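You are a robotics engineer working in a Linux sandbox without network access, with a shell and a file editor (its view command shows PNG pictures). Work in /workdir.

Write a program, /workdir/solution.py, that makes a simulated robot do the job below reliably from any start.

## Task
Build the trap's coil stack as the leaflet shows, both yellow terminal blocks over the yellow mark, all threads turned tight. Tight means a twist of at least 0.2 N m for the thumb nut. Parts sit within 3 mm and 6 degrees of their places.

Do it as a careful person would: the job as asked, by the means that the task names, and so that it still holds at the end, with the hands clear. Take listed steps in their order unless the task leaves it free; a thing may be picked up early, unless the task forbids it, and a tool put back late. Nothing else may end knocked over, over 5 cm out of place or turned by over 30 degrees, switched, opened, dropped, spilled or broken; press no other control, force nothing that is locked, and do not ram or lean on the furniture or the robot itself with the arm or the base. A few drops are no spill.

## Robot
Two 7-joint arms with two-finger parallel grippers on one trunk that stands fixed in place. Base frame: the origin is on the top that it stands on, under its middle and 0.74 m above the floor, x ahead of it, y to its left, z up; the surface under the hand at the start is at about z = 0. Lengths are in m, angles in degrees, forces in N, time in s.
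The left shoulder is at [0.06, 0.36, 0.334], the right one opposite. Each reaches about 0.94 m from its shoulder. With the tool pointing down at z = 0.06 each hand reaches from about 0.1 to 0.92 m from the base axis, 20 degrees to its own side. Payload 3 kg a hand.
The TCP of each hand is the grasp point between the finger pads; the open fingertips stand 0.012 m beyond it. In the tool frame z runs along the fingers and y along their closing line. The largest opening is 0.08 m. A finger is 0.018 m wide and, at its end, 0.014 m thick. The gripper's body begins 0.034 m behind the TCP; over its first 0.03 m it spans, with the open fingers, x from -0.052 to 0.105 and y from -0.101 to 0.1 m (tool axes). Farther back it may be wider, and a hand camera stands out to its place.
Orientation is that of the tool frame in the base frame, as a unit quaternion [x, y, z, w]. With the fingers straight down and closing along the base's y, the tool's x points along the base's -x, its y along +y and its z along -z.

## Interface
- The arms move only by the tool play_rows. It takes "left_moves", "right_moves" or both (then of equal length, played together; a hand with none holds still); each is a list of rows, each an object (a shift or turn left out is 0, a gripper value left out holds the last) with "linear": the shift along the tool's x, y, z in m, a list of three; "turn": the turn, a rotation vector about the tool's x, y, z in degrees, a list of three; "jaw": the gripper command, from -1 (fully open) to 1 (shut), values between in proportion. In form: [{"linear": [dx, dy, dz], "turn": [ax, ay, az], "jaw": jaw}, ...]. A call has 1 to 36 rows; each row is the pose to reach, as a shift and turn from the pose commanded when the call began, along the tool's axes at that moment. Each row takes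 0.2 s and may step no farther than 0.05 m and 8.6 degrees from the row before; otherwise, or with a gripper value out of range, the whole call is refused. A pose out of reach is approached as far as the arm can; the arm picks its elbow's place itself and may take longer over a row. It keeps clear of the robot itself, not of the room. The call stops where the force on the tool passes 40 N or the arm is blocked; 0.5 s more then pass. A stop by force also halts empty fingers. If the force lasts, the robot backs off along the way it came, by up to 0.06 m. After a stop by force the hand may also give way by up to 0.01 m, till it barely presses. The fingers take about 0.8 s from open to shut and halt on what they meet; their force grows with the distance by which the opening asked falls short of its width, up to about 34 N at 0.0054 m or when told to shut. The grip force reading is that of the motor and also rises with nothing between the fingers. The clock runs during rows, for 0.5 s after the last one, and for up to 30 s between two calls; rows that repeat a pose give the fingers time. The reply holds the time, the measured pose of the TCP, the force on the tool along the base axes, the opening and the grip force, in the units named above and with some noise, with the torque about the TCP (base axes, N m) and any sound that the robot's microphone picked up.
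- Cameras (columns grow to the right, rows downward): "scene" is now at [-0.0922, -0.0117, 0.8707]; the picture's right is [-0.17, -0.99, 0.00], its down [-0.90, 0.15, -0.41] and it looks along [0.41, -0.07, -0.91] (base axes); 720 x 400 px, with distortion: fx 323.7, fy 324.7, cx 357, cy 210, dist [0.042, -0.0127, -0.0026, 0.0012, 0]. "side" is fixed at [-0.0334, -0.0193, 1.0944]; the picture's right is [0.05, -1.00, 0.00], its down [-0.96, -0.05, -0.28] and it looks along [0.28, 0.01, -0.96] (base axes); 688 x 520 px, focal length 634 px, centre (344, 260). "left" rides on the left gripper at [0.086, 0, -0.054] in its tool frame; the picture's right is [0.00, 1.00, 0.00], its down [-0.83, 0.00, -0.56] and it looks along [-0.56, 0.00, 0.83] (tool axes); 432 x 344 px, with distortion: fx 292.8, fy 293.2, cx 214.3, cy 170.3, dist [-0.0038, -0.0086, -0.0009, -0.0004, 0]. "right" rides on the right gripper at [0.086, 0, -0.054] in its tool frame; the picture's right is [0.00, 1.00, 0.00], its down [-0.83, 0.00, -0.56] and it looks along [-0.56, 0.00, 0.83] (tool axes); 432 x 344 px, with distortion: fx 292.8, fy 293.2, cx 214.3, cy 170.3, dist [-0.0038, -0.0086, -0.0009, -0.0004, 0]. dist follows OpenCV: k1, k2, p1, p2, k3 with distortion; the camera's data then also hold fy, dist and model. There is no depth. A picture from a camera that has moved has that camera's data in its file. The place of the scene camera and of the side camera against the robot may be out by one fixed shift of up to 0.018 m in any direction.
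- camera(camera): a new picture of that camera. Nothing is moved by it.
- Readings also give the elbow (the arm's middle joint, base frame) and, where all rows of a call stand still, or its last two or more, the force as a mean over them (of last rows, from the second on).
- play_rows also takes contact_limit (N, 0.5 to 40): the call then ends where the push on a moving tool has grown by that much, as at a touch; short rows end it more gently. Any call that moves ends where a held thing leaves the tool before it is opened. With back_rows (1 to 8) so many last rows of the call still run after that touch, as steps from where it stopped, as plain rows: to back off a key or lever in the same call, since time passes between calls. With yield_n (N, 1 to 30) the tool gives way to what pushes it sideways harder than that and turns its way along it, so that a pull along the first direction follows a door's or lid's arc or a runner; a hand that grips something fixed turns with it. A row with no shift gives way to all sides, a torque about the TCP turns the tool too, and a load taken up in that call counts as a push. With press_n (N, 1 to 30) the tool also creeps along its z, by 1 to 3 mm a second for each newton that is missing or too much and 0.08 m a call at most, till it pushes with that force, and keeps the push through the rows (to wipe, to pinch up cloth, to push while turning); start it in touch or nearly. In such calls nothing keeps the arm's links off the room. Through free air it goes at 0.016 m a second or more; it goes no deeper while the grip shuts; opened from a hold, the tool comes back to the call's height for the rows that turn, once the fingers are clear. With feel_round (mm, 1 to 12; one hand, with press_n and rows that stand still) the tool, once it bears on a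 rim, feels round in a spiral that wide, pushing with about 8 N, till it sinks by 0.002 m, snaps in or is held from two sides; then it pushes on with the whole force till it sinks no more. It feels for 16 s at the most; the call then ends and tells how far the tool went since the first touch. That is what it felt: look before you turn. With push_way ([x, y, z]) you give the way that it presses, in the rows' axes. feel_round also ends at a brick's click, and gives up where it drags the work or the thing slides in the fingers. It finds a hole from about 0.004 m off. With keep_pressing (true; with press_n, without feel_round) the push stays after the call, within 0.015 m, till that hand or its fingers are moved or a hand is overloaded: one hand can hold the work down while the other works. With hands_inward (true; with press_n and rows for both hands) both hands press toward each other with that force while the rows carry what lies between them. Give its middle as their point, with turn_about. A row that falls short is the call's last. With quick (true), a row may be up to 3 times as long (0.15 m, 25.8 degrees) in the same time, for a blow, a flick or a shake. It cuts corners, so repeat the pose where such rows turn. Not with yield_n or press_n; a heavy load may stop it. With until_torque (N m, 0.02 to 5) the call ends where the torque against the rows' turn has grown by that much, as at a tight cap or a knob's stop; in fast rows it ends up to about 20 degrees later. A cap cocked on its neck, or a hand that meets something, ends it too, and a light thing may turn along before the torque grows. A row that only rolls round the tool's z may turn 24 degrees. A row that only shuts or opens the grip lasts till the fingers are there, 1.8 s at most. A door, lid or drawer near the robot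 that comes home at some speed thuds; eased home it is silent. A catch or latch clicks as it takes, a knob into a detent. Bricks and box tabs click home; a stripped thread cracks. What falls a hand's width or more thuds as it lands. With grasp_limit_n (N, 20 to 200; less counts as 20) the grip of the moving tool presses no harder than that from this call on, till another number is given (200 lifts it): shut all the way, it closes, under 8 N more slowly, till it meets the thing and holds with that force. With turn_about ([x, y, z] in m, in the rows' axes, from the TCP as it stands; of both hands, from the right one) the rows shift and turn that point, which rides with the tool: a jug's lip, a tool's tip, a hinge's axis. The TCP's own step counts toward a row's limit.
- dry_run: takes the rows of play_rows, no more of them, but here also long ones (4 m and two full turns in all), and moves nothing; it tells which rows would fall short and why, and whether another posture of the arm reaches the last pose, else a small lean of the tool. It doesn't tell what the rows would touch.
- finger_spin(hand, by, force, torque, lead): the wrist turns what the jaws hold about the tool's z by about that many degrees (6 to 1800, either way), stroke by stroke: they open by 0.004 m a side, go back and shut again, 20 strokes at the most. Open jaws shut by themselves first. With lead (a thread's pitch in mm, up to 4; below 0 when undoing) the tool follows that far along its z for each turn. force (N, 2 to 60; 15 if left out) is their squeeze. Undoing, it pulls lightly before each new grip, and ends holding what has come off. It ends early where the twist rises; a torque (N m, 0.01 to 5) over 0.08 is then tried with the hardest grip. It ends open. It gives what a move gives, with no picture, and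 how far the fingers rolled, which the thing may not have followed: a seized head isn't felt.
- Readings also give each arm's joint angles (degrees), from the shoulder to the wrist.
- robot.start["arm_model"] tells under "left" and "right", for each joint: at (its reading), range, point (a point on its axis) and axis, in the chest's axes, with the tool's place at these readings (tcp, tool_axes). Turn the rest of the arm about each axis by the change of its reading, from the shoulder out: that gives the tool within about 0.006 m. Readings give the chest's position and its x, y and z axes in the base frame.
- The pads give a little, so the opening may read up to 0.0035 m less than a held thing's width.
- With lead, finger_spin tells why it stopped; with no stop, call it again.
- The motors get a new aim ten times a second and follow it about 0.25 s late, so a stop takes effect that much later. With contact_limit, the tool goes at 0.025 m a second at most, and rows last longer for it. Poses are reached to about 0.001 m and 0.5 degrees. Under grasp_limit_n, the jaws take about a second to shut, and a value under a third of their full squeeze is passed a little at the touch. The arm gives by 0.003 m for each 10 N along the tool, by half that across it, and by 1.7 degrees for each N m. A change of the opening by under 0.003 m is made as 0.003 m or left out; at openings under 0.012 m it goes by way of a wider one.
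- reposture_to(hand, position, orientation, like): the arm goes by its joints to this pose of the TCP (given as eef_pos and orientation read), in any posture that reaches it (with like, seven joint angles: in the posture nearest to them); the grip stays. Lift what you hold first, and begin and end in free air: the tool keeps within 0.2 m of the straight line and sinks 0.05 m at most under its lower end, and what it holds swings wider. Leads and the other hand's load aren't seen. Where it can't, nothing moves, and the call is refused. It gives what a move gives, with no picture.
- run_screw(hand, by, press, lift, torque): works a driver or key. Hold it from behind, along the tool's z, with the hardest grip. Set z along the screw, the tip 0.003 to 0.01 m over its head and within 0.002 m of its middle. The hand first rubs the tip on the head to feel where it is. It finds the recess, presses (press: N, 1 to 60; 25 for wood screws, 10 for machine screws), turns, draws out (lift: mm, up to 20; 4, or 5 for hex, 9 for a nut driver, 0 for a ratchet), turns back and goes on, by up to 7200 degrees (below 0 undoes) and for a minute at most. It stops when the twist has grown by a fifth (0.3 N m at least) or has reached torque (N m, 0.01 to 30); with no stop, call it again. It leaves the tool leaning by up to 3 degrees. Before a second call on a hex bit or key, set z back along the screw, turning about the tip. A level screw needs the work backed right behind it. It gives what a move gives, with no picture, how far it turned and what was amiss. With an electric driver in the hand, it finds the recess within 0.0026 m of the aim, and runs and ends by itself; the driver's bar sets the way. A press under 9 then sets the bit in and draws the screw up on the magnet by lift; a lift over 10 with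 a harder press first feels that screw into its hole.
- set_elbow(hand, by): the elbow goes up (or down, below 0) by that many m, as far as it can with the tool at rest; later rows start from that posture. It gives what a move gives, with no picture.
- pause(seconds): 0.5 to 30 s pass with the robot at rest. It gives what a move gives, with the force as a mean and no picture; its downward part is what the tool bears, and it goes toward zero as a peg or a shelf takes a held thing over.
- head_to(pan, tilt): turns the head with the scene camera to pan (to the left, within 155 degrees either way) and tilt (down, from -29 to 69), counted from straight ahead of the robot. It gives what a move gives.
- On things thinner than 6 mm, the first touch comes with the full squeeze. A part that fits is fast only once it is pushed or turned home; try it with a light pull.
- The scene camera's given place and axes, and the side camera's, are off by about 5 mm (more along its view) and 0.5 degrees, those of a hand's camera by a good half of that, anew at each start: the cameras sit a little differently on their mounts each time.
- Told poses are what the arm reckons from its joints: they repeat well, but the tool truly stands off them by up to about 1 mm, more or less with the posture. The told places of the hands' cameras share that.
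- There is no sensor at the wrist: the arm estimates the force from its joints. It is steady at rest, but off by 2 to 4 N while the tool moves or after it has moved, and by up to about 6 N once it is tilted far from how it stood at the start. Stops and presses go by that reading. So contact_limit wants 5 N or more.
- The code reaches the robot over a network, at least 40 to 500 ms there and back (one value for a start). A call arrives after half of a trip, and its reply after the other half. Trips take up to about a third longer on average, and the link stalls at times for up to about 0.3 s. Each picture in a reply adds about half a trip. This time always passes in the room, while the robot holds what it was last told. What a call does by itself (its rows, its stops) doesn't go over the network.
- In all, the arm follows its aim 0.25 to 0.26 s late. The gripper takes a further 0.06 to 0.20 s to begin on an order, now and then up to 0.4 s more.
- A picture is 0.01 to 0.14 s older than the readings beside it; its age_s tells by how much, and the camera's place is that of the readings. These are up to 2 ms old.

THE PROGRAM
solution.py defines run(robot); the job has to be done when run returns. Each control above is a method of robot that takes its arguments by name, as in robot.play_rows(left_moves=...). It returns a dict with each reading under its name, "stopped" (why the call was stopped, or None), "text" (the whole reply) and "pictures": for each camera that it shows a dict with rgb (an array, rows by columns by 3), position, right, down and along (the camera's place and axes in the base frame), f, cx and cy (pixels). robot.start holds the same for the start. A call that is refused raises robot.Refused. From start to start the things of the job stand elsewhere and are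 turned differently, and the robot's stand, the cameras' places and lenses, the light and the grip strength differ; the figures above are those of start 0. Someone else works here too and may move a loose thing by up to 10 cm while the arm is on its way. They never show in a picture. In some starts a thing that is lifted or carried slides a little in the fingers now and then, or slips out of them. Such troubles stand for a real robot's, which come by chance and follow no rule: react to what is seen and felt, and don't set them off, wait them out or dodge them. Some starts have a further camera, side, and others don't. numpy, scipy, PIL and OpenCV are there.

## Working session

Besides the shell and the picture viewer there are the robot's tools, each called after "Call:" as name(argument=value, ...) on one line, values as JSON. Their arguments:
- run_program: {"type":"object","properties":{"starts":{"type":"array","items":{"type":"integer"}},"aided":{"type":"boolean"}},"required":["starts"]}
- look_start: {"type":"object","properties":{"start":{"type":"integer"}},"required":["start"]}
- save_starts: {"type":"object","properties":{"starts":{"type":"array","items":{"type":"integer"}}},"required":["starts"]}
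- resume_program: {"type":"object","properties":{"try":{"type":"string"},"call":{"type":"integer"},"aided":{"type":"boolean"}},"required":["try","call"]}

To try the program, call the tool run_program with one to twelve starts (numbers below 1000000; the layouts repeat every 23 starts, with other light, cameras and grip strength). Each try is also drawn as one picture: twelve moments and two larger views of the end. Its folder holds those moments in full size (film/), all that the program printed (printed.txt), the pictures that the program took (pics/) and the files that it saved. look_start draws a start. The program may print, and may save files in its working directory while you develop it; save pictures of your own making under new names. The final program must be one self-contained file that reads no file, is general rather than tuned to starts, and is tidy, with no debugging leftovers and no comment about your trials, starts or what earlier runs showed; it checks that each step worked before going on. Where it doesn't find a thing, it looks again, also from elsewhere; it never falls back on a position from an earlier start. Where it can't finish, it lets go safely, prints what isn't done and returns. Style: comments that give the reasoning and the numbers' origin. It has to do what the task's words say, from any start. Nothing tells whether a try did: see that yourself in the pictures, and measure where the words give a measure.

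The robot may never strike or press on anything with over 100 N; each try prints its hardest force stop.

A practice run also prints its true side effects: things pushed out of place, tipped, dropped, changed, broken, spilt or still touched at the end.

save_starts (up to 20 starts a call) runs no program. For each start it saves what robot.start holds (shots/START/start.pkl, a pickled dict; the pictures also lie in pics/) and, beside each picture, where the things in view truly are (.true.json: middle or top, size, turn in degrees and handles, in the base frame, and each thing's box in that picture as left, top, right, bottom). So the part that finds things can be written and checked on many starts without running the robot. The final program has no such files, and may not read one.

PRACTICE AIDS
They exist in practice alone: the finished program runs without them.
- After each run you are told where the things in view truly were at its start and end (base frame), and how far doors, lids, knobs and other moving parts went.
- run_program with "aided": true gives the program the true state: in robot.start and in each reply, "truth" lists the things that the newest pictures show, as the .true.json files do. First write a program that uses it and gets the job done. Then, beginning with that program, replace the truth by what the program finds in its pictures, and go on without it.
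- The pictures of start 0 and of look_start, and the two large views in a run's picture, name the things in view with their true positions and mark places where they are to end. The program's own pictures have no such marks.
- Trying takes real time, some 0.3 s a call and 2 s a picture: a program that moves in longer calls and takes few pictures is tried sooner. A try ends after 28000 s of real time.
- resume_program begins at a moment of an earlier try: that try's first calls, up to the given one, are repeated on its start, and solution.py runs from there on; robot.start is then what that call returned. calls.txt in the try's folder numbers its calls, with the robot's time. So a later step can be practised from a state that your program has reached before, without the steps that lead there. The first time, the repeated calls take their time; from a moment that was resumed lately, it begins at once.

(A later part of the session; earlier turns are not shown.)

```bash
cd /workdir; cat src/30_kin.py src/40_arm.py
```

```text
# ---------------------------------------------------------------- the arms' shape and reach

# Link lengths and joint ranges as the robot's arm model gives them, with all joints at zero.
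# The left arm is the mirror image of the right one.
UPPER_ARM = np.array([0.0825, 0, 0.316])
FOREARM = np.array([-0.0825, 0, 0.384])
WRIST = np.array([-0.088, 0, 0.207])
LOWEST = np.array([-164, -99, -164, 6, -164, -33, -209])
HIGHEST = np.array([164, 99, 164, 174, 164, 130, 119])  # joint 6 cut short: hand off the forearm

# Balls that cover the right arm: link, x, y, z, radius (mm). Links 0 to 2 are counted from the
# shoulder, 3 from the elbow, 4 and 5 from the wrist, and 6, the gripper and its camera, from the TCP.
BALLS = np.array(
    [(0, 0, y, z, 62) for y, z in ((-68, 0), (68, 0), (-30, -75), (30, -75))]
    + [(1, 0, y, 80, 60) for y in (-30, 30)]
    + [(2, 0, 0, 160, 60), (2, 35, 0, 240, 66), (3, 0, -52, 0, 60), (3, 0, 52, 0, 60),
       (3, -50, 0, 60, 66), (3, -82, 0, 130, 58), (3, -82, 0, 190, 56),
       (4, 0, 45, -140, 50), (4, 0, 75, -75, 42), (4, 0, 75, 0, 55), (4, 0, 0, 0, 55),
       (5, -45, 0, 0, 55), (5, -88, 0, -5, 50), (5, -88, 0, 40, 48),
       (6, 0, 0, -120, 45), (6, 0, -58, -125, 32), (6, 0, 58, -125, 32),
       (6, 0, -91, -45, 12), (6, 0, 91, -45, 12), (6, -30, 0, -58, 22),
       (6, 86, 0, -54, 20), (6, 52, 0, -68, 16), (6, 72, 0, -85, 18)]
    + [(6, 0, y, -64, 30) for y in (-75, -45, -15, 15, 45, 75)], float) * [1, MM, MM, MM, MM]


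def finger_balls(opening):
    """Balls round both fingers, which are 14 mm thick at the end and thicker toward the root."""
    return np.array([(6, 0, side * (opening / 2 + out), z, radius) for side in (-1, 1)
                     for out, z, radius in ((0.007, 0.002, 0.011), (0.009, -0.013, 0.012),
                                            (0.013, -0.026, 0.014))])


def load_balls(held):
    """Balls round a part whose pose is given in the tool's frame."""
    steps = [np.linspace(0.012 - a, a - 0.012, 4) if a > 0.015 else [0] for a in held.kind.half[:2]]
    middles = apply(held.middle(), np.array(list(itertools.product(*steps, [0]))))
    return np.c_[np.full(len(middles), 6), middles, np.full(len(middles), 0.016)]


class Linkage:
    """Where an arm's links are for given joint angles (degrees), and the other way round."""

    def __init__(self, side):
        self.side = side  # 1 for the left arm, -1 for the right
        self.shoulder = np.array([0.06, 0.36 * side, 0.334])
        self.sense = np.array([-side, 1, -side, 1, -side, 1, -side])

    def links(self, joints):
        """Axes and origins of the seven links, for one posture or an array of them."""
        angles = np.radians(joints) * self.sense
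        axes = list(itertools.accumulate((spin("zy"[i % 2], angles[..., i]) for i in range(7)), np.matmul))
        elbow = self.shoulder + axes[2] @ UPPER_ARM
        wrist = elbow + axes[3] @ FOREARM
        shoulder = np.broadcast_to(self.shoulder, elbow.shape)
        return axes, [shoulder] * 3 + [elbow, wrist, wrist, wrist + axes[5] @ WRIST]

    def tool(self, joints):
        axes, origins = self.links(joints)
        return frame(axes[6], origins[6])

    def balls(self, joints, balls):
        """The balls' middles in the base frame: postures by balls by 3."""
        axes, origins = (np.stack(part, 1)[:, balls[:, 0].astype(int)] for part in self.links(joints))
        local = balls[:, 1:4].copy()
        local[balls[:, 0] < 6, 1] *= -self.side
        return origins + np.einsum("knij,nj->kni", axes, local)

    def postures(self, pose):
        """All postures that give this tool pose, with joint 7 stepped through its range.

        Joint 7 fixes the wrist's place, that fixes the elbow's bend, and the line from the
        shoulder to the wrist, seen from both sides of the wrist, then fixes joints 5 and 6."""
        q7 = np.radians(np.arange(LOWEST[6], HIGHEST[6], 1.5)) * self.sense[6]
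        hand = pose[:3, :3] @ spin("z", -q7)
        span = pose[:3, 3] - hand @ WRIST - self.shoulder
        upper, fore = np.linalg.norm(UPPER_ARM), np.linalg.norm(FOREARM)
        found = []
        with np.errstate(invalid="ignore", divide="ignore"):
            q4 = (np.arccos(((span ** 2).sum(1) - upper ** 2 - fore ** 2) / (2 * upper * fore))
                  + math.atan2(UPPER_ARM[0], UPPER_ARM[2]) - math.atan2(FOREARM[0], FOREARM[2]))
            from_arm = spin("y", -q4) @ UPPER_ARM + FOREARM
            from_hand = np.einsum("nji,nj->ni", hand, span)
            for flip in (1, -1):
                q6 = (np.arctan2(-from_hand[:, 0], from_hand[:, 2])
                      + flip * np.arccos(from_arm[:, 2] / np.hypot(from_hand[:, 0], from_hand[:, 2])))
                between = np.einsum("nij,nj->ni", spin("y", q6), from_hand)
                q5 = np.arctan2(0, from_arm[:, 0]) - np.arctan2(between[:, 1], between[:, 0])
                m = hand @ spin("y", -q6) @ spin("z", -q5) @ spin("y", -q4)
                for k in (1, -1):
                    found.append(np.c_[np.arctan2(k * m[:, 1, 2], k * m[:, 0, 2]), k * np.arccos(m[:, 2, 2]),
                                       np.arctan2(k * m[:, 2, 1], -k * m[:, 2, 0]), q4, q5, q6, q7])
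            joints = (np.degrees(np.vstack(found)) * self.sense - LOWEST) % 360 + LOWEST
            return joints[(joints <= HIGHEST).all(1)]

    def follow(self, joints, pose):
        """The postures along a straight move, which the arm makes with the least joint motion."""
        start = self.tool(joints)
        way = offset(start, pose)
        steps = 1 + int(max(np.linalg.norm(way[:3]) / 0.012, np.linalg.norm(way[3:]) / 0.1))
        path = [joints]
        for k in [*range(1, steps + 1), steps]:
            axes, origins = self.links(path[-1])
            pivots = np.array([axes[i][:, (2, 1)[i % 2]] for i in range(7)]) * self.sense[:, None]
            jacobian = np.vstack([np.cross(pivots, origins[6] - np.array(origins)).T, pivots.T])
            error = offset(frame(axes[6], origins[6]), start @ nudge(way * k / steps))
            error = np.r_[axes[6] @ error[:3], axes[6] @ error[3:]]
            path.append(path[-1] + np.degrees(np.linalg.pinv(jacobian) @ error))


def room_to_limits(joints):
    return np.minimum(joints - LOWEST, HIGHEST - joints).min(-1)


def awkwardness(joints):
    """A cost for postures near a joint's limit or twisted far from elbow-up."""
    near = np.exp(-np.minimum(joints - LOWEST, HIGHEST - joints) / 6).sum(-1)
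    return 3 * near + ((joints[..., [0, 2, 4]] / [200, 130, 160]) ** 2).sum(-1)


def block(pose, half, radius=0.0):
    """An obstacle: a box with these half sizes, grown by radius in its own x and y."""
    return inv(pose), half, radius


def blocks_of(thing):
    """A block for each piece of a part that is worth one."""
    return [block(thing.pose @ shift(*solid.middle), solid.half * [1 - solid.round, 1 - solid.round, 1],
                  solid.half[0] * solid.round) for solid in thing.kind.solids if solid.half[2] > 2 * MM]


def distances(points, blocks):
    """From each point to the nearest block."""
    poses, halves, radii = (np.array(part, np.float32) for part in zip(*blocks))
    local = points.reshape(-1, 3).astype(np.float32) @ poses[:, :3, :3].reshape(-1, 3).T
    beyond = np.maximum(np.abs(local + poses[:, :3, 3].ravel()) - halves.ravel(), 0) ** 2
    across = np.maximum(np.sqrt(beyond[:, 0::3] + beyond[:, 1::3]) - radii, 0)
    return np.sqrt((across ** 2 + beyond[:, 2::3]).min(1)).reshape(points.shape[:-1])


def pedestal(side):
    """An arm's fixed column and the foot that trails behind it, as the cameras show them."""
    return [block(shift(0.06, 0.36 * side, 0.15), (0, 0, 0.15), 0.064),
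            block(shift(0.0, 0.36 * side, 0.04), (0.06, 0.005, 0.045), 0.07),
            block(shift(-0.03, 0.36 * side, 0.01), (0.045, 0.075, 0.012), 0.02)]


# The head's post: a round foot, a plate on it, the bar, and the head.
POST = [block(shift(0, 0, 0.045), (0, 0, 0.045), 0.05),
        block(shift(-0.016, 0, 0.1), (0.09, 0.025, 0.012)),
        block(shift(0, 0, 0.5), (0, 0, 0.4), 0.022),
        block(shift(-0.04, 0, 0.88), (0, 0, 0.08), 0.11)]


SHY = 15 * MM  # the robot seldom agrees to go nearer to itself than this


def keep_out(side):
    """Round each column's foot the robot keeps more room than it needs; dry_run gave the size."""
    return block(shift(0.069, 0.35 * side, 0.06), (0, 0, 0.06), 0.081)


class Space:
    """Tells where one arm may be, with what it holds, and finds ways there.

    other: blocks for the other arm. barred: tool poses that the robot would not go to."""

    def __init__(self, linkage, blocks, other, opening, held=None, barred=()):
        self.linkage, self.barred = linkage, barred
        self.blocks = blocks + POST
        self.own = pedestal(linkage.side) + [keep_out(linkage.side)]
        self.other = other + pedestal(-linkage.side) + [keep_out(-linkage.side)]
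        self.hand = np.vstack([BALLS, finger_balls(opening)])
        self.laden = np.vstack([self.hand, load_balls(held)]) if held else self.hand

    def room(self, joints, at_work=False):
        """For each posture, the least room to the things round it, and that to the robot itself.

        In case something has been overlooked, the links stay 60 mm over the table and the hand
        30 mm. At work the fingers may come down to it, and their load is meant to touch."""
        balls = self.hand if at_work else self.laden
        link, radius = balls[:, 0], balls[:, 4]
        middles = self.linkage.balls(joints, balls)

        def to(blocks, first_link):
            return (distances(middles[:, link >= first_link], blocks) - radius[link >= first_link]).min(1)

        height = middles[..., 2] - radius - np.where(link < 6, 0.06, 0 if at_work else 0.03)
        outer, inner = link >= 4, link <= 2
        pairs = np.linalg.norm(middles[:, outer, None] - middles[:, None, inner], axis=3)
        pairs -= radius[outer, None] + radius[inner]
        return (np.minimum(to(self.blocks, 1), height[:, :len(BALLS) if at_work else None].min(1)),
                np.min([pairs.min((1, 2)), to(self.own, 3), to(self.other, 2)], 0))

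    def allows(self, path):
        """Whether a straight move through these postures stays in range and touches nothing."""
        return (room_to_limits(path).min() > 1.5 and np.abs(np.diff(path, axis=0)).max() < 12
                and np.min(self.room(path, True)) > 0.5 * MM)

    def reach(self, start, end, near):
        """The cheapest posture at start from which a straight move gets to end: (cost, joints)."""
        options = self.linkage.postures(end)
        options = options[room_to_limits(options) > 3]
        if not len(options) or any(size_of(offset(start, pose)) < 0.02 for pose in self.barred):
            return None
        things, itself = self.room(options, True)
        cost = (awkwardness(options) + np.abs(options - near).max(1) / 300
                + 3 * np.exp(-things / 0.012) + 3 * np.exp((SHY - itself) / 0.012))
        cost[(things < 3 * MM) | (itself < SHY / 2)] = np.inf
        for _ in range(6):
            if cost.min() == np.inf:
                break
            best = options[cost.argmin()]
            path = self.linkage.follow(best, start)
            if self.allows(path) and room_to_limits(path).min() > 3 and np.min(self.room(path[-1:])) > 0.008:
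                return cost.min() + awkwardness(path[-1]) / 2, path[-1]
            cost[np.abs(options - best).max(1) < 15] = np.inf
        return None

    def route(self, start, goal, rng, direct=True):
        """Postures from start to goal, with a free straight line in joint space between each two."""
        def clearance(path):
            things, itself = self.room(path)
            return np.minimum(things, itself - SHY)

        ends = np.array([start, goal])
        at_ends = clearance(ends) - 0.001
        steepest = max(60, *(slant(self.linkage.tool(q) @ DOWN) + 10 for q in (start, goal)))

        def roomy(path):  # 15 mm off everything, or less close to an end that has less
            need = (at_ends + np.abs(path[:, None] - ends).max(2) * 0.0005).min(1)
            return (clearance(path) >= np.minimum(need, 0.015)).all()

        def free(a, b):
            path = np.linspace(a, b, 2 + int(np.abs(a - b).max() / 1.5))
            if self.linkage.links(path)[0][6][:, 2, 2].max() > -math.cos(math.radians(steepest)):
                return False
            return roomy(path[::5]) and roomy(path)

        def shorten(path):
            if len(path) <= 2:
                return path
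            last = next(k for k in range(len(path) - 1, 0, -1) if k == 1 or free(path[0], path[k]))
            return path[:1] + shorten(path[last:])

        if direct:  # straight there, or else over things
            over = [self.linkage.follow(q, raised(self.linkage.tool(q), 0.08))[-1] for q in ends]
            for between in ([], over[:1], over[1:], over):
                path = [start, *between, goal]
                if all(room_to_limits(q) > 2 for q in between) and all(map(free, path, path[1:])):
                    return path
        # Two trees grow from the ends, toward postures strewn ever wider round the direct line.
        trees = [[[start]], [[goal]]]
        for k in range(2500):
            aim = start + (goal - start) * rng.random() + rng.normal(0, 12 + min(k / 8, 45), 7)
            aim = np.clip(aim, LOWEST + 3, HIGHEST - 3)
            tree, other = trees[k % 2], trees[1 - k % 2]
            branch = min(tree, key=lambda b: np.abs(b[-1] - aim).sum())
            aim = branch[-1] + (aim - branch[-1]) * min(1, rng.uniform(10, 60) / np.abs(aim - branch[-1]).max())
            if not (roomy(aim[None]) and free(branch[-1], aim)):
                continue
            tree.append(branch + [aim])
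            facing = min(other, key=lambda b: np.abs(b[-1] - aim).sum())
            if free(aim, facing[-1]):
                path = tree[-1] + facing[::-1]
                path = path if k % 2 == 0 else path[::-1]
                return shorten(path) if direct else path
        return None



# ---------------------------------------------------------------- moving one arm

FOLDED = np.array([0, -60, 0, 125, 0, 115, 0.0])  # the hand high over its own shoulder, out of the head's view


class Arm:
    """One arm with its gripper and camera. readings is shared by both and kept up to date."""

    def __init__(self, robot, readings, name):
        self.robot, self.readings, self.name = robot, readings, name
        self.linkage = Linkage(1 if name == "left" else -1)
        self.aim = self.pose()  # the commanded pose, from which rows count
        self.opening, self.shut = 0.08, False
        self.held = None  # a Thing, with its pose in the tool's frame
        self.lost_at = None  # the tool's pose when a part slipped out
        self.mount = np.eye(4)
        self.parked = np.r_[self.joints()[0], FOLDED[1:]]  # not swung round until the wall's place is known
        self.barred = []  # tool poses that the robot refused or fell short of
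        self.base = None  # the base's pose as this arm's joints and camera have it
        self.camera = inv(self.aim) @ View(robot.start["pictures"][name]).pose

    def call(self, control, **arguments):
        reply = getattr(self.robot, control)(**arguments)
        self.readings.update(reply)
        return reply

    def read(self, what):
        return self.readings[f"{self.name}_{what}"]

    def pose(self):
        return frame(Rotation.from_quat(self.read("orientation")).as_matrix(), self.read("eef_pos"))

    def joints(self):
        return np.array(self.read("joint angles"))

    def grips(self, kind):
        """Whether the jaws stand at this kind's width. Pads give, and round parts sink into their grooves."""
        return abs(self.read("finger_gap") - kind.width) < 2.5 * MM and self.read("finger_force") > 8

    def arrive(self, goal, stopped, slack):
        """Notes where a move ended. A row that falls short is not told, so the pose is checked too."""
        error = offset(goal, self.pose())
        astray = np.linalg.norm(error[:3]) > slack or np.linalg.norm(error[3:]) > math.radians(3)
        self.aim = self.pose() if stopped or astray else goal
        if self.held and ("left the tool" in (stopped or "") or self.read("finger_gap") < self.held.kind.width - 5 * MM):
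            name, self.held, self.lost_at = self.held.kind.name, None, self.pose()
            raise Trouble(f"the {name} slipped out of the fingers")
        if astray and not stopped:
            raise Trouble(f"the {self.name} arm fell short of its aim")

    def moves(self, ways):
        """The argument of play_rows or dry_run for these offsets from the commanded pose."""
        return {f"{self.name}_moves": [{"linear": way[:3].tolist(), "turn": np.degrees(way[3:]).tolist()}
                                       for way in ways]}

    def would_reach(self, poses):
        """Whether the robot agrees to go straight from pose to pose."""
        reply = self.robot.dry_run(**self.moves(offset(self.aim, pose) for pose in poses))
        return "fall short" not in reply["text"]

    def slide(self, goal, step=0.025, ease=1.0, **options):
        """A straight move; with ease over 1 it slows toward its end. Gives why it was stopped, if it was."""
        way = offset(self.aim, goal)
        count = math.ceil(ease * max(np.linalg.norm(way[:3]) / step, np.linalg.norm(way[3:]) / 0.1))
        shares = 1 - np.linspace(1, 0, min(max(count, 1), 36) + 1)[1:] ** ease
        stopped = self.call("play_rows", **self.moves(np.outer(shares, way)), **options)["stopped"]
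        self.arrive(goal, stopped, 4 * MM)
        return stopped

    def feel(self, goal, newtons=7):
        """A slow straight move that ends at a touch. Under 6 N the force's own error would stop it."""
        return self.slide(goal, 0.005, 1.5, contact_limit=newtons)

    def feel_for_hole(self):
        """Spirals on what the part bears on until it sinks. Gives whether it sank."""
        start = self.pose()
        self.call("play_rows", **self.moves(np.zeros((3, 6))), press_n=8, feel_round=4,
                  push_way=(-start[2, :3]).tolist())
        self.arrive(self.pose(), None, 4 * MM)
        return start[2, 3] - self.aim[2, 3] > 2 * MM

    def set_jaws(self, opening, **options):
        self.call("play_rows", **{f"{self.name}_moves": [{"jaw": 1 - opening / 0.04}]}, **options)
        self.opening, self.shut = max(opening, self.read("finger_gap")), opening == 0

    def swing(self, joints):
        """A move that is straight in the joints, cut up to keep reposture_to's bounds.

        Gives False if the robot refused it, or took another posture than the one asked for."""
        start = self.joints()
        track = self.linkage.links(np.linspace(start, joints, 21))[1][6]
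        if (np.linalg.norm(track - np.linspace(track[0], track[-1], 21), axis=1).max() > 0.15
                or track[:, 2].min() < track[[0, -1], 2].min() - 0.035):
            return self.swing((start + joints) / 2) and self.swing(joints)
        goal = self.linkage.tool(joints)
        try:
            stopped = self.call("reposture_to", hand=self.name, position=goal[:3, 3].tolist(), like=joints.tolist(),
                                orientation=Rotation.from_matrix(goal[:3, :3]).as_quat().tolist())["stopped"]
        except self.robot.Refused:
            return False
        self.arrive(goal, stopped, 4 * MM)
        if stopped:
            raise Trouble(f"the {self.name} arm was stopped on its way: {stopped}")
        return np.abs(self.joints() - joints).max() < 15

    def view(self):
        """A picture from the hand's camera, without the fingers."""
        view = View(self.call("camera", camera=self.name)["pictures"][self.name], self.mount)
        inner = self.read("finger_gap") / 2
        for side in (-1, 1):
            view.cover(apply(self.pose(), np.array(
                [(x, side * (inner + y), z) for x in (-0.0105, 0.0105)
                 for y, z in ((0, 0.012), (0.014, 0.012), (0, -0.034), (0.028, -0.034))])))
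        return view

    def blocks(self, joints):
        """This arm in a posture, as an obstacle for the other."""
        balls = BALLS[[0, 1, 2, 3, 6, 8, 9, 12, 15, 18, 21, 26, 29, 34]]
        middles = self.linkage.balls(joints[None], balls)[0]
        return [block(shift(*middle), (0, 0, radius), radius) for middle, radius in zip(middles, balls[:, 4] + 0.04 * (balls[:, 0] > 0))]
```

```bash
cd /workdir; cat src/50_bench.py
```

```text
# ---------------------------------------------------------------- knowing what is where

class Bench:
    """What is known of the table, and the moves that serve to find it out."""

    def __init__(self, robot):
        readings = dict(robot.start)
        self.arms = [Arm(robot, readings, name) for name in ("left", "right")]
        self.active = None  # one arm works at a time
        self.base = self.leaflet = None
        self.head_error = np.zeros(3)  # the shift that sets the head's camera right
        self.loose, self.built = [], []
        self.last_seen = None  # where to begin looking for a part that has gone missing
        self.dropped = None  # the kind of a part that may have fallen anywhere
        self.sides = itertools.count()  # each search looks from another side than the last
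        self.rng = np.random.default_rng(0)

    def wall(self):
        """The base is fixed to the bench. A duct on the wall runs 0.4 m behind it, with tools under it."""
        return [block(self.base @ shift(0, 0.885, 0), (2.0, 0.5, 2.0)), block(self.base @ shift(0, 0.365, 0), (2.0, 0.05, 0.07))]

    def fixtures(self):
        """Blocks for the leaflet, the wall behind it, the base and what is built on it."""
        if self.leaflet is None:  # until it has been seen, anything ahead may be as high as it is
            return [block(shift(0.9, 0, 0), (0.65, 1.0, 0.255))] + (self.wall() if self.base is not None else [])
        board = LEAFLET[0]
        # The rods count as thin: the gripper is narrower where it passes them than its balls are.
        return ([block(self.leaflet @ LEAFLET_LEAN @ shift(*board.middle), board.half + 0.008),
                 block(self.leaflet @ shift(0, 0.17, 0), (0.215, 0.03, 0.265)),
                 block(self.base, (0.09, 0.075, BASE_TOP * MM)), *self.wall()]
                + [block(self.base @ shift(x * MM, y * MM), (0, 0, ROD_TOP * MM), 1 * MM) for x, y in RODS]
                + [each for part in self.built for each in blocks_of(Thing(part.kind, self.base @ part.pose))])

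    def screens(self):
        return [solid.screen(part.pose) for part in self.built for solid in part.kind.solids]

    def space(self, arm, opening=None, held=None, without=None):
        other = next(each for each in self.arms if each is not arm)
        blocks = self.fixtures() + [each for thing in self.loose if thing is not without for each in blocks_of(thing)[:2]]
        posture = other.parked if other is self.active else other.joints()
        return Space(arm.linkage, blocks, other.blocks(posture), opening or arm.opening, held, arm.barred)

    def travel(self, arm, joints):
        """Takes an arm to a posture, by another way if the robot refuses the first."""
        if self.active not in (None, arm):
            self.travel(self.active, self.active.parked)
        self.active = arm
        goal = arm.linkage.tool(joints)
        for attempt in range(4):
            path = self.space(arm, held=arm.held).route(arm.joints(), joints, self.rng, direct=attempt == 0)
            if path is None:
                break
            if all(arm.swing(posture) for posture in path[1:]) or size_of(offset(goal, arm.aim)) < 1 * MM:
                return
        arm.barred.append(goal)
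        raise Trouble(f"no way was found for the {arm.name} arm")

    def park(self):
        for arm in self.arms:
            if np.abs(arm.joints() - arm.parked).max() > 5:
                self.travel(arm, arm.parked)
                self.active = None

    def viewpoints(self, arm, spot, distance):
        """Postures that give the arm's camera a clear view of a spot: (cost, joints, heading), best first."""
        space = self.space(arm)
        sight = arm.camera[:3, :3] @ [0, -0.12, 1]  # above the picture's middle, clear of the fingers
        found = []
        for tilt, yaw in itertools.product((0, 25), range(0, 360, 30)):
            pose = turn("z", yaw) @ DOWN @ turn("y", tilt)
            eye = spot - pose[:3, :3] @ sight * distance
            pose[:3, 3] = eye - pose[:3, :3] @ arm.camera[:3, 3]
            line = np.linspace(spot, eye, 12)[4:]
            if distances(line, POST + pedestal(1) + pedestal(-1) + self.fixtures()[:1]).min() > 0.025:
                option = space.reach(pose, pose, arm.joints())
                if option:
                    found.append((option[0] + tilt / 100 + 0.5 * (arm is not self.active), option[1], yaw))
        return sorted(found, key=lambda each: each[0])

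    def on_mat(self, places):
        """The mat is 1.4 m wide, and is free up to the tools by the wall; the arms' feet stand on it."""
        x, y = places[:, 0] - 0.06, np.abs(np.abs(places[:, 1]) - 0.36)
        feet = (np.hypot(x, y) < 0.08) | (x < 0.04) & (y < 0.12)
        return (np.abs(apply(inv(self.base), places)[:, :2] - [0, -0.05]) < [0.69, 0.37]).all(1) & ~feet

    def fallen(self, view):
        """Sightings of the kind that was dropped, on or against the base, the stack or other parts."""
        kind = self.dropped
        blocks = self.fixtures() + [each for thing in self.loose if not thing.kind.small and thing.kind is not kind
                                    for each in blocks_of(thing)]

        def credible(thing):
            if kind.period:
                return thing.lowest() > -4 * MM and (thing.lowest() > 3 * MM or slant(thing.pose) > 3)
            if any(apart(thing.middle(), self.base @ shift(x * MM, y * MM)) < 0.009 for x, y in RODS):
                return kind is NUT and thing.upright() and thing.lowest() > 0.09 and not any(
                    part.kind is NUT and apart(thing.pose, self.base @ part.pose) < 0.02 for part in self.built)
            foot, middle = distances(np.array([thing.footing()[:3, 3], thing.middle()[:3, 3]]), blocks)
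            return thing.lowest() > 3 * MM and foot < 5 * MM and middle > 3 * MM  # borne, and not sunk in

        return list(filter(credible, perched(view, kind)))

    def note(self, view):
        """Brings the list of loose parts up to date from a picture. Gives those that it shows."""
        kinds = [kind for kind in KINDS if sum(part.kind is kind for part in self.built) < kind.count]
        view.cover(apply(self.leaflet @ LEAFLET_LEAN, LEAFLET[0].corners() * [1.06, 1.04, 1]))
        view.keep_to(self.on_mat)
        close = view.pose[2, 3] < 0.42
        things = self.fallen(view) if self.dropped and close and view.open.any() else []
        for solid in BASE.solids + self.screens():
            view.cover(apply(self.base, solid.corners()))
        if view.open.any():
            things += [thing for kind in kinds for thing in candidates(view, kind, close or kind is SLEEVE)]
        # A piece of a part that is half out of sight can pass for a smaller part.
        cut = [thing for thing in self.loose if not view.shows(apply(thing.pose, thing.kind.corners)).all()]
        seen = [thing for thing in sightings(view, things, self.loose) if thing.lowest() > 3 * MM
                or not any(other.kind.radius > thing.kind.radius and other.holds(thing) for other in cut)]
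        for kind in kinds:
            new = [thing for thing in seen if thing.kind is kind]
            old = [thing for thing in self.loose if thing.kind is kind and not any(each.holds(thing) for each in seen)
                   and all(apart(thing.middle(), each.middle()) > 0.035 for each in new)]
            old.sort(key=lambda thing: view.shows(thing.middle()[None, :3, 3])[0])  # missed here: doubtful
            left = kind.count - sum(part.kind is kind for part in self.built)
            self.loose = [thing for thing in self.loose if thing.kind is not kind] + (new + old)[:left + 1]
        return seen

    def head_view(self):
        view = View(self.arms[0].call("camera", camera="scene")["pictures"]["scene"])
        view.pose[:3, 3] += self.head_error
        return view

    def find_base(self, view):
        """Notes the base if the picture shows it, and with it where the arms can wait clear of the wall."""
        bases = sightings(view, candidates(view, BASE))
        if bases:
            self.base = bases[0].pose
            for arm in self.arms:
                postures = FOLDED + np.outer([0, 10, -10, 20, -20, 30, -30, 45, -45], np.eye(7)[0])
                room = Space(arm.linkage, self.wall(), [], 0.08).room(postures)[0]
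                arm.parked = postures[np.minimum(room, 0.02).argmax()]
        return bool(bases)

    def survey(self):
        """Finds the base, the leaflet and the parts, and sets the cameras right against the base."""
        self.find_base(self.head_view())
        for pan in (None, 0, 25, -25):
            self.park()
            if pan is not None:
                self.arms[0].call("head_to", pan=pan, tilt=64)
            view = self.head_view()
            leaflet = find_leaflet(view)
            if self.find_base(view) and leaflet is not None:
                break
        else:
            raise Trouble("the base and the leaflet were not found")
        self.leaflet, by_head = leaflet, self.base
        for arm in self.arms:
            self.calibrate(arm)
        self.head_error = self.base[:3, 3] - by_head[:3, 3]
        self.leaflet = shift(*self.head_error) @ leaflet
        view.pose[:3, 3] += self.head_error
        self.note(view)

    def calibrate(self, arm):
        """Finds how a hand's camera truly sits, from views of the bare base from three sides.

        An error in the camera's place turns with the hand, while the base stays put."""
        views, poses, headings = [], [], []
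        for distance in (0.32, 0.25, 0.28, 0.3, 0.34, 0.27):
            options = self.viewpoints(arm, self.base[:3, 3] + [0, 0, 0.03], distance)
            if not options:
                continue
            _, joints, yaw = min(options, key=lambda each: each[0] + sum(
                3 * math.exp(-(wrap(each[2] - other) / 70) ** 2) for other in headings))
            self.travel(arm, joints)
            view = arm.view()
            headings.append(yaw)
            found = [thing.pose for thing in sightings(view, candidates(view, BASE)) if apart(thing.pose, self.base) < 0.12]
            if not found:
                continue
            views, poses = views + [view], poses + found[:1]
            if len(views) < 3:
                continue
            guess = level(*np.mean(poses, 0)[:2, 3], 0, heading(np.mean(poses, 0)))
            numbers, share = fit(views, BASE.solids, lambda n, each: inv(each.told @ nudge(n[:6])) @ guess @ nudge(n[6:]),
                                 np.r_[spreads(2.5, 2.5, 5, 0.4, 0.4, 0.4), spreads(5, 5, 0, 0, 0, 1)], 8)
            if share > 0.55:
                arm.mount, arm.base = nudge(numbers[:6]), guess @ nudge(numbers[6:])
                self.base = arm.base
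                return
        raise Trouble(f"the {arm.name} hand's camera did not make out the base")

    def look_at(self, spot, distance, choice=0):
        """The arm that sees a spot best and its picture, or None. choice picks another side to look from."""
        for _ in range(3):
            options = [(*option, arm) for arm in self.arms for option in self.viewpoints(arm, spot, distance)]
            if not options:
                break
            best = min(options, key=lambda each: each[0])
            _, joints, _, arm = min(options, key=lambda each: each[0] + abs(wrap(each[2] - best[2] - 110 * choice)) / 60)
            try:
                self.travel(arm, joints)
                return arm, arm.view()
            except Trouble as trouble:
                print(f"Looking from elsewhere: {trouble}.")
        return None

    def look_for_parts(self, spot, distance=0.3, choice=0):
        look = self.look_at(np.array([*spot[:2], 0]), distance, choice)
        if look:
            self.note(look[1])

    def search_for(self, kind, near):
        """Makes sure that a part of this kind is known. Gives False if none is found.

        It looks near the part's last place, by the head, then all over. If that is in vain the part
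        may have fallen onto something, so the next rounds begin at the base and allow for that."""
        def known():
            return any(thing.kind is kind for thing in self.loose)

        spots = [apply(self.base, np.array([x, y, 0]))
                 for x in np.linspace(-0.52, 0.52, 5) for y in (0.17, -0.04, -0.25)]
        for _ in range(3):
            for _ in range(3 if self.dropped else 1):
                if near is not None and not known():
                    self.look_for_parts(near, 0.27, next(self.sides))
            if not known():
                self.park()
                self.note(self.head_view())
            todo = list(spots)
            while todo and not known():
                here = (self.active or self.arms[0]).pose()[:3, 3]
                nearest = np.linalg.norm(todo - here, axis=1).argmin()
                self.look_for_parts(todo.pop(nearest), 0.36, next(self.sides) if self.dropped else 0)
            if known():
                return True
            self.dropped, near = kind, self.base[:3, 3]
        return False
```

```bash
cd /workdir; cat src/60_job.py
```

```text
# ---------------------------------------------------------------- building

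LIFT = 0.07  # the hand looks at a part from this far off its grip, and lifts it that far
HOVER = ROD_TOP * MM + 0.02  # the height of a part's underside for the last look at the rods
# The hand stands upright if it can; leaning, it gets at parts beside the robot's own columns.
# At either end of this range it would meet the table: with its camera, or with its back.
TILTS = (0, 15, -15, -27, 30, 45, 55)

Pick = collections.namedtuple("Pick", "cost arm thing tilt grasp held joints")
Entry = collections.namedtuple("Entry", "cost joints place drop")


def over(grasp, share=1.0):
    """Where the hand comes from and lifts to: midway between straight up and back along the fingers."""
    way = np.array([0, 0, 1]) - grasp[:3, 2]
    return shift(*way / np.linalg.norm(way) * LIFT * share) @ grasp


def grasps(thing, tilt):
    """The ways to take a part with a hand that leans by tilt: a cost, the tool's pose, and the part in it."""
    kind, lean, low = thing.kind, math.radians(abs(tilt)), 2.5 * MM
    if thing.upright():
        # Hard by a column, a small part can only be had with the fingertips, which stop short of it.
        depths = [(0, kind.tips)] + [(4 * MM, low), (8 * MM, low)] * (tilt == max(TILTS) and not kind.period)
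        ways = [(short / 0.005, thing, thing.pose @ turn("z", hand_turn) @ shift(short, 0, tips))
                for hand_turn in kind.hand_turns for short, tips in depths]
    elif tilt < 45:  # a toppled part is righted by taking it with one lean and setting it down with the other
        ways = []
    elif thing.lying():  # by the end that is to come up, which for a sleeve is either
        ends = [Thing(kind, thing.middle() @ turn("x", end) @ shift(z=-kind.half[2])) for end in (0, 180)]
        ways = [(0, end, end.footing() @ shift(0.006, 0, low)) for end in ends[:1 if kind is NUT else 2]]
    else:
        ways = [(0, thing, thing.footing() @ turn("z", hand_turn) @ shift(z=low)) for hand_turn in kind.hand_turns]
    # The pads are 17 mm long and 18 mm wide, with their middle 3.5 mm beyond the TCP.
    tool = shift(z=0.0085 * math.cos(lean) + 0.009 * math.sin(lean)) @ DOWN @ turn("y", tilt) @ shift(z=-0.0035)
    return [(cost, tips @ tool, Thing(kind, inv(tips @ tool) @ part.pose)) for cost, part, tips in ways]


def spinnable(nut):
    """A nut has to sit on the hand's axis to be spun."""
    return slant(DOWN @ nut.pose) < 4 and math.hypot(*nut.pose[:2, 3]) < 2.5 * MM


class Job(Bench):
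    """Takes the parts and puts them in their places."""

    def choose_pick(self, things, place, tilts=TILTS):
        """The best way to take one of these parts; if a place is given, with the way on to there."""
        best = None
        for tilt in tilts:
            if best and best.cost < 2.5 + abs(tilt) / 15:  # good enough that more lean cannot pay
                break
            picks = []
            for arm, thing in itertools.product(self.arms, things):
                space = self.space(arm, thing.kind.opening, without=thing)
                for cost, grasp, held in grasps(thing, tilt):
                    found = space.reach(over(grasp), grasp, arm.joints())
                    if found:
                        cost += found[0] + abs(tilt) / 15 + 0.5 * (arm is not self.active) - thing.merit
                        picks.append(Pick(cost, arm, thing, tilt, grasp, held, found[1]))
            entries = {}
            for pick in sorted(picks, key=lambda each: each.cost):
                if place is not None:
                    # A round part sits alike in all of an arm's grips, so one entry tells for all.
                    key = id(pick) if pick.held.kind.period else (pick.arm, *pick.held.pose[:3, 3].round(3))
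                    if key not in entries:
                        entries[key] = self.choose_entry(pick.arm, pick.held, place)
                    if entries[key] is None:
                        continue
                    pick = pick._replace(cost=pick.cost + entries[key].cost / 2)
                if best is None or pick.cost < best.cost:
                    best = pick
        return best

    def choose_entry(self, arm, held, place):
        """The best way to bring a held part down to its place, or None.

        A sleeve is let go a little early, before the rod's tip meets the palm."""
        kind = held.kind
        if kind is NUT and not spinnable(held):
            return None
        space = self.space(arm, kind.opening, held)
        for drop in (0.006, 0.01, 0.016, 0.024, 0.034) if kind is SLEEVE else (0.0,):
            entries = []
            for angle in range(0, 360, kind.period or 15):
                seat = arm.base @ place @ turn("z", angle) @ inv(held.pose)
                found = space.reach(raised(seat, HOVER - place[2, 3]), raised(seat, drop), arm.joints())
                if found:
                    entries.append(Entry(*found, place @ turn("z", angle), drop))
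            if entries:
                return min(entries, key=lambda entry: entry.cost)
        return None

    def approach(self, pick):
        """Goes over the part, looks again since it may have been moved, and comes down round it.

        Gives the part as it will sit in the tool."""
        arm, kind = pick.arm, pick.thing.kind
        if abs(arm.opening - kind.opening) > 2 * MM:
            arm.set_jaws(kind.opening)
        self.travel(arm, pick.joints)
        options = sorted(((size_of(offset(pick.grasp, grasp)), thing, grasp, held)
                          for thing in self.note(arm.view()) if thing.kind is kind
                          for _, grasp, held in grasps(thing, pick.tilt)), key=lambda each: each[0])
        options = [each[1:] for each in options if each[0] < 0.03]
        arm.barred.append(over(pick.grasp))  # not to be tried again if it fails from here
        if not options:
            self.loose = [each for each in self.loose if each is not pick.thing]
            raise Trouble(f"the {kind.name} is not where it was")
        for thing, grasp, held in options:
            way = [over(grasp, 0.5), grasp]
            if self.allows(arm, way, without=thing) and arm.would_reach(way):
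                break
        else:
            raise Trouble(f"the {kind.name} needs another grip")
        arm.slide(way[0])
        if arm.feel(grasp) and arm.feel(grasp) and size_of(offset(grasp, arm.aim)) > 2.5 * MM:
            raise Trouble(f"the fingers met something over the {kind.name}")
        arm.barred.pop()
        self.loose = [each for each in self.loose if each is not thing]
        return held

    def take(self, pick):
        arm, kind = pick.arm, pick.thing.kind
        held = self.approach(pick)
        arm.set_jaws(0, grasp_limit_n=20 if kind is CELL else 200)  # glass gets the gentlest grip
        if not arm.grips(kind):
            raise Trouble(f"the jaws shut to {arm.read('finger_gap') / MM:.0f} mm, which is not a {kind.name}")
        arm.held, self.dropped = held, None
        if arm.slide(over(arm.aim)):
            raise Trouble(f"the {kind.name} caught on something")

    def allows(self, arm, poses, opening=None, without=None):
        """Whether the arm can go straight from pose to pose."""
        path = arm.joints()[None]
        for pose in poses:
            path = np.vstack([path, arm.linkage.follow(path[-1], pose)])
        return self.space(arm, opening, without=without).allows(path)

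    def check_grip(self, arm, view):
        """Measures how the part sits in the fingers. It can slide and turn only between the pads.

        It may have slid farther than a fit reaches, so the fit starts from several places."""
        tool, held = arm.pose(), arm.held
        grooved = not held.kind.period and slant(DOWN @ held.pose) < 5  # the pads' grooves centre it
        spread = spreads(0.15, 0.3, 2, 0.3, 0.3, 0) if grooved else spreads(2, 0.3, 1, 0.3, 1.5, 0.7)
        pose, share = refine(view, held.kind.solids, tool @ held.pose, spread, 2.5 * MM, tool)
        if share < 0.6:
            starts = [shift(x * MM, 0, z * MM) @ turn("y", pitch) @ held.pose
                      for x, z, pitch in itertools.product((0, -4, 4, -9, 9), (0, -4, 4), (0, -7, 7))]
            other = max((refine(view, held.kind.solids, tool @ start, spread, 2.5 * MM, tool) for start in starts),
                        key=lambda each: each[1])
            if other[1] > share + 0.1:
                pose, share = other
        if share < 0.45:
            raise Trouble(f"the {held.kind.name} cannot be made out in the fingers")
        held.pose = inv(tool) @ pose
        view.cover(apply(pose, held.kind.corners))

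    def check_base(self, arm, view):
        """The base's pose as seen from here, since the arm's own error changes with its posture."""
        pose, share = refine(view, BASE.solids + self.screens(), arm.base, spreads(1.5, 1.5, 0.5, 0, 0, 0.3), 3.5 * MM)
        return pose if share > 0.5 else arm.base

    def put(self, arm, entry):
        """Brings the held part over the rods, aims it by sight and lowers it by feel."""
        kind = arm.held.kind
        self.travel(arm, entry.joints)
        rise = HOVER - entry.place[2, 3]
        for _ in range(3):
            view = arm.view()
            self.check_grip(arm, view)
            seat = self.check_base(arm, view) @ entry.place @ inv(arm.held.pose)
            way = [raised(seat, rise - 0.015), raised(seat, entry.drop)]
            if not self.allows(arm, way, kind.opening) or kind is NUT and not spinnable(arm.held):
                raise Trouble(f"the {kind.name} cannot go on as it is held")
            if self.lower(arm, seat, entry):
                return self.let_go(arm, kind, seat, rise)
            print(f"The {kind.name} did not go on; aiming anew.")
            arm.slide(at_height(arm.aim, seat[2, 3] + rise))
        raise Trouble(f"the {kind.name} does not go on")

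    def let_go(self, arm, kind, seat, rise):
        """Leaves a part on the stack, a nut only once it is tight, and takes the hand up."""
        arm.held, self.dropped, self.last_seen = None, kind, seat[:3, 3]  # until it is seen in its place
        if kind is NUT:
            self.tighten(arm, seat)
        arm.set_jaws(kind.opening)
        arm.slide(at_height(arm.aim, seat[2, 3] + rise))

    def lower(self, arm, seat, entry):
        """Lowers the held part over the rods' tips, or into the pocket, and on to its seat."""
        kind = arm.held.kind
        end = 0.006 if kind is NUT else entry.drop  # a nut's thread takes 6 mm over its seat

        def height():
            return arm.pose()[2, 3] - seat[2, 3]

        def down_to(mark, newtons):  # a stop leaves the hand where the rods have drawn it
            return arm.feel(at_height(arm.aim, seat[2, 3] + mark), newtons)

        if kind is CELL:
            self.tuck(arm, seat)
        else:
            tips = ROD_TOP * MM - entry.place[2, 3]
            arm.slide(raised(seat, tips + 0.005))
            # The rods' tips taper over 3.5 mm; a part that stops on them twice is not over its holes.
            if all(down_to(tips - 0.007, 7) and height() > tips - 0.004 for _ in range(2)):
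                if not arm.feel_for_hole():
                    return False
        for _ in range(5):  # rubbing can stop it on the way
            before = height()
            if not down_to(end - 1 * MM, 7 if kind in (CELL, NUT) else 12) or height() > before - 0.3 * MM:
                break
        # Sight gives a part's height in the fingers to 3 mm. A sleeve well on its rod slides down by itself.
        return height() < (0.036 if kind is SLEEVE else end + (2.5 if kind is NUT else 4.5) * MM)

    def tuck(self, arm, seat):
        """Starts the cell into its pocket, which is only 2 mm longer than it.

        One end goes in first, well short of its wall, and is drawn up to that wall. The other
        end is then sure to clear its own wall."""
        cell, held = seat @ arm.held.pose, arm.held.pose
        far = -np.sign(held[0, 0])  # the end away from the camera, so that the camera rises
        corner = shift(far * 0.035)

        def tool(along, height, lean):
            return cell @ shift(far * along, 0, height) @ corner @ turn("y", far * lean) @ inv(held @ corner)

        arm.slide(tool(-3 * MM, 0.015, 6))
        if arm.feel(tool(-3 * MM, 0.006, 6)) and arm.aim[2, 3] > tool(-3 * MM, 0.008, 6)[2, 3]:
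            return
        arm.slide(tool(4 * MM, 0.006, 6), 0.001, contact_limit=6)
        along = far * (inv(cell @ corner) @ arm.pose() @ held @ corner)[0, 3]
        arm.feel(tool(along - 0.5 * MM, 0.005, 0))

    def tighten(self, arm, seat):
        """Spins a nut down its M6 thread (1 mm a turn) until it takes half again the 0.2 N m asked for."""
        for _ in range(8):
            stopped = arm.call("finger_spin", hand=arm.name, by=1800, force=15, torque=0.3, lead=1.0)["stopped"]
            arm.aim = arm.pose()
            if "torque" in (stopped or ""):
                return
            # The hand sinks a little faster than the nut, so it is set back before it meets the plate.
            arm.set_jaws(NUT.opening)
            arm.slide(at_height(arm.aim, seat[2, 3] + 3 * MM))
        raise Trouble("a nut did not come tight")

    def sits(self, arm, view, part):
        """Whether the picture shows the part in its place."""
        place = self.check_base(arm, view) @ part.pose
        pose, share = refine(view, part.kind.solids, place, spreads(0.7, 0.7, 2, 0.5, 0.5, 0.5), 3 * MM)
        error = offset(place, pose)
        return share > 0.45 and np.linalg.norm(error[:3]) < 3.5 * MM and np.linalg.norm(error[3:]) < math.radians(4)

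    def verify(self, arm, part):
        """Checks by sight that a part is in its place, from up to three sides."""
        if self.sits(arm, arm.view(), part):
            return True
        for choice in (1, 2):
            look = self.look_at(apply(self.base, part.pose[:3, 3]), 0.19, choice)
            if look and self.sits(*look, part):
                return True
        return False

    def set_down(self, arm, place):
        """Puts the held part on a free spot, as upright as the hand can, to be taken afresh from there."""
        held, kind = arm.held, arm.held.kind
        tilt = np.clip(math.degrees(math.atan2(held.pose[0, 2], -held.pose[2, 2])), min(TILTS), max(TILTS))
        part = Thing(kind, DOWN @ turn("y", tilt) @ held.pose)
        tool = shift(*-part.footing()[:3, 3]) @ DOWN @ turn("y", tilt)  # with the part on the origin
        space = self.space(arm, kind.opening, held)
        spots = np.array(list(itertools.product(np.arange(0.24, 0.62, 0.04), np.arange(-0.52, 0.53, 0.04), [0.01])))
        room = distances(spots, space.blocks + space.own + space.other) - kind.radius
        cost = np.linalg.norm(spots - arm.aim[:3, 3], axis=1) - 6 * np.minimum(room, 0.07)
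        usable = (room > 0.02) & (apply(inv(self.leaflet), spots)[:, 1] < 0) & self.on_mat(spots)
        for x, y, _ in spots[usable][cost[usable].argsort()]:
            seats = [level(x, y, 0, yaw) @ tool for yaw in range(0, 360, 30)]
            options = [(*found, seat) for seat in seats if (found := space.reach(over(seat), seat, arm.joints()))]
            if options:
                _, joints, seat = min(options, key=lambda each: each[0])
                thing = Thing(kind, seat @ held.pose)
                if thing.upright():  # it settles flat
                    thing.pose = at_height(thing.footing(), 0)
                if place is None or not thing.upright() or self.choose_pick([thing], place, tilts=[0]):
                    break
        else:
            raise Trouble(f"there is no room to set the {kind.name} down")
        self.travel(arm, joints)
        arm.slide(raised(seat, 0.025))
        for _ in range(3):  # until the table bears it
            if not arm.feel(raised(seat, -2 * MM)) or arm.aim[2, 3] < seat[2, 3] + 3 * MM:
                break
        arm.held = None
        arm.set_jaws(kind.opening)
        self.loose.append(thing)
        arm.slide(over(seat))

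    def rise(self, arm):
        """Goes straight up out of the parts, or off the rods."""
        if arm.shut and not arm.held:
            arm.set_jaws(np.clip(arm.read("finger_gap") + 0.015, 0.03, 0.08))
        height = HOVER + 0.03 if apart(arm.aim, self.base) < 0.17 else 0.085
        if arm.aim[2, 3] < height - 5 * MM:
            arm.slide(at_height(arm.aim, height))

    def attempt(self, kind, place):
        """One go at a step. Gives whether the part is then in its place."""
        things = [thing for thing in self.loose if thing.kind is kind]
        # What has come to lie on the base or the stack is in the way of its fellows.
        things = [thing for thing in things if thing.lowest() > 3 * MM] or things
        threaded = [thing for thing in things if kind is NUT and apart(thing.pose, self.base @ place) < 6 * MM]
        pick = (self.choose_pick(threaded, None, [0]) or self.choose_pick(things, place)
                or self.choose_pick(things, None))
        if pick is None:
            # What is in the way may be only an old or false sighting, so all that is forgotten.
            self.loose = [each for each in self.loose if apart(each.pose, things[0].pose) > 0.1]
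            self.last_seen = things[0].pose[:3, 3]
            for arm in self.arms:
                arm.barred.clear()
            raise Trouble(f"neither arm can reach the {kind.name}")
        arm, self.last_seen = pick.arm, pick.thing.pose[:3, 3]
        if pick.thing in threaded:
            self.let_go(arm, kind, arm.base @ place @ inv(self.approach(pick).pose), HOVER - place[2, 3])
        else:
            self.take(pick)
            entry = self.choose_entry(arm, arm.held, place)
            if entry is None:
                self.set_down(arm, place)
                return False
            self.put(arm, entry)
        if not self.verify(arm, Thing(kind, place)):
            raise Trouble(f"the {kind.name} does not show in its place")
        return True

    def recover(self, kind, place):
        """Frees the hand after some trouble. Gives whether the part has ended in its place after all."""
        arm = self.active
        if arm is None:
            return False
        if arm.lost_at is not None:
            self.dropped, self.last_seen, arm.lost_at = kind, arm.lost_at[:3, 3], None
        self.rise(arm)
        if arm.held:
            self.set_down(arm, place)
        elif self.dropped and self.last_seen is not None:
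            there = apart(shift(*self.last_seen), self.base @ place) < 0.05
            if there and kind is not NUT and self.verify(arm, Thing(kind, place)):
                return True
            self.look_for_parts(self.last_seen, 0.27)
        return False

    def do_step(self, kind, place):
        self.last_seen, troubled = None, False
        for arm in self.arms:
            arm.barred.clear()
        for _ in range(30):
            try:
                if not troubled and not self.search_for(kind, self.last_seen):
                    break
                if self.recover(kind, place) if troubled else self.attempt(kind, place):
                    self.built.append(Thing(kind, place))
                    self.dropped = None
                    return
                troubled = False
            except Trouble as trouble:
                print(f"Trying again: {trouble}.")
                troubled = True
        raise Trouble(f"the {kind.name} could not be " + ("put on" if troubled else "found"))

    def stand_down(self):
        """Leaves nothing in the hands, and takes them out of the way."""
        for _ in range(3):
            try:
                if self.active and self.leaflet is not None:
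                    self.rise(self.active)
                    if self.active.held:
                        self.set_down(self.active, None)
                return self.park()
            except Trouble as trouble:
                print(f"While standing down: {trouble}.")


def run(robot):
    job = Job(robot)
    try:
        job.survey()
        for kind, place in STEPS:
            job.do_step(kind, place)
    except Trouble as trouble:
        print(f"Giving up: {trouble}.")
    job.stand_down()
    missing = [kind.name for kind, _ in STEPS[len(job.built):]]
    print(f"Not put on: {', '.join(missing)}." if missing else "The stack is built and its four nuts are tight.")
```

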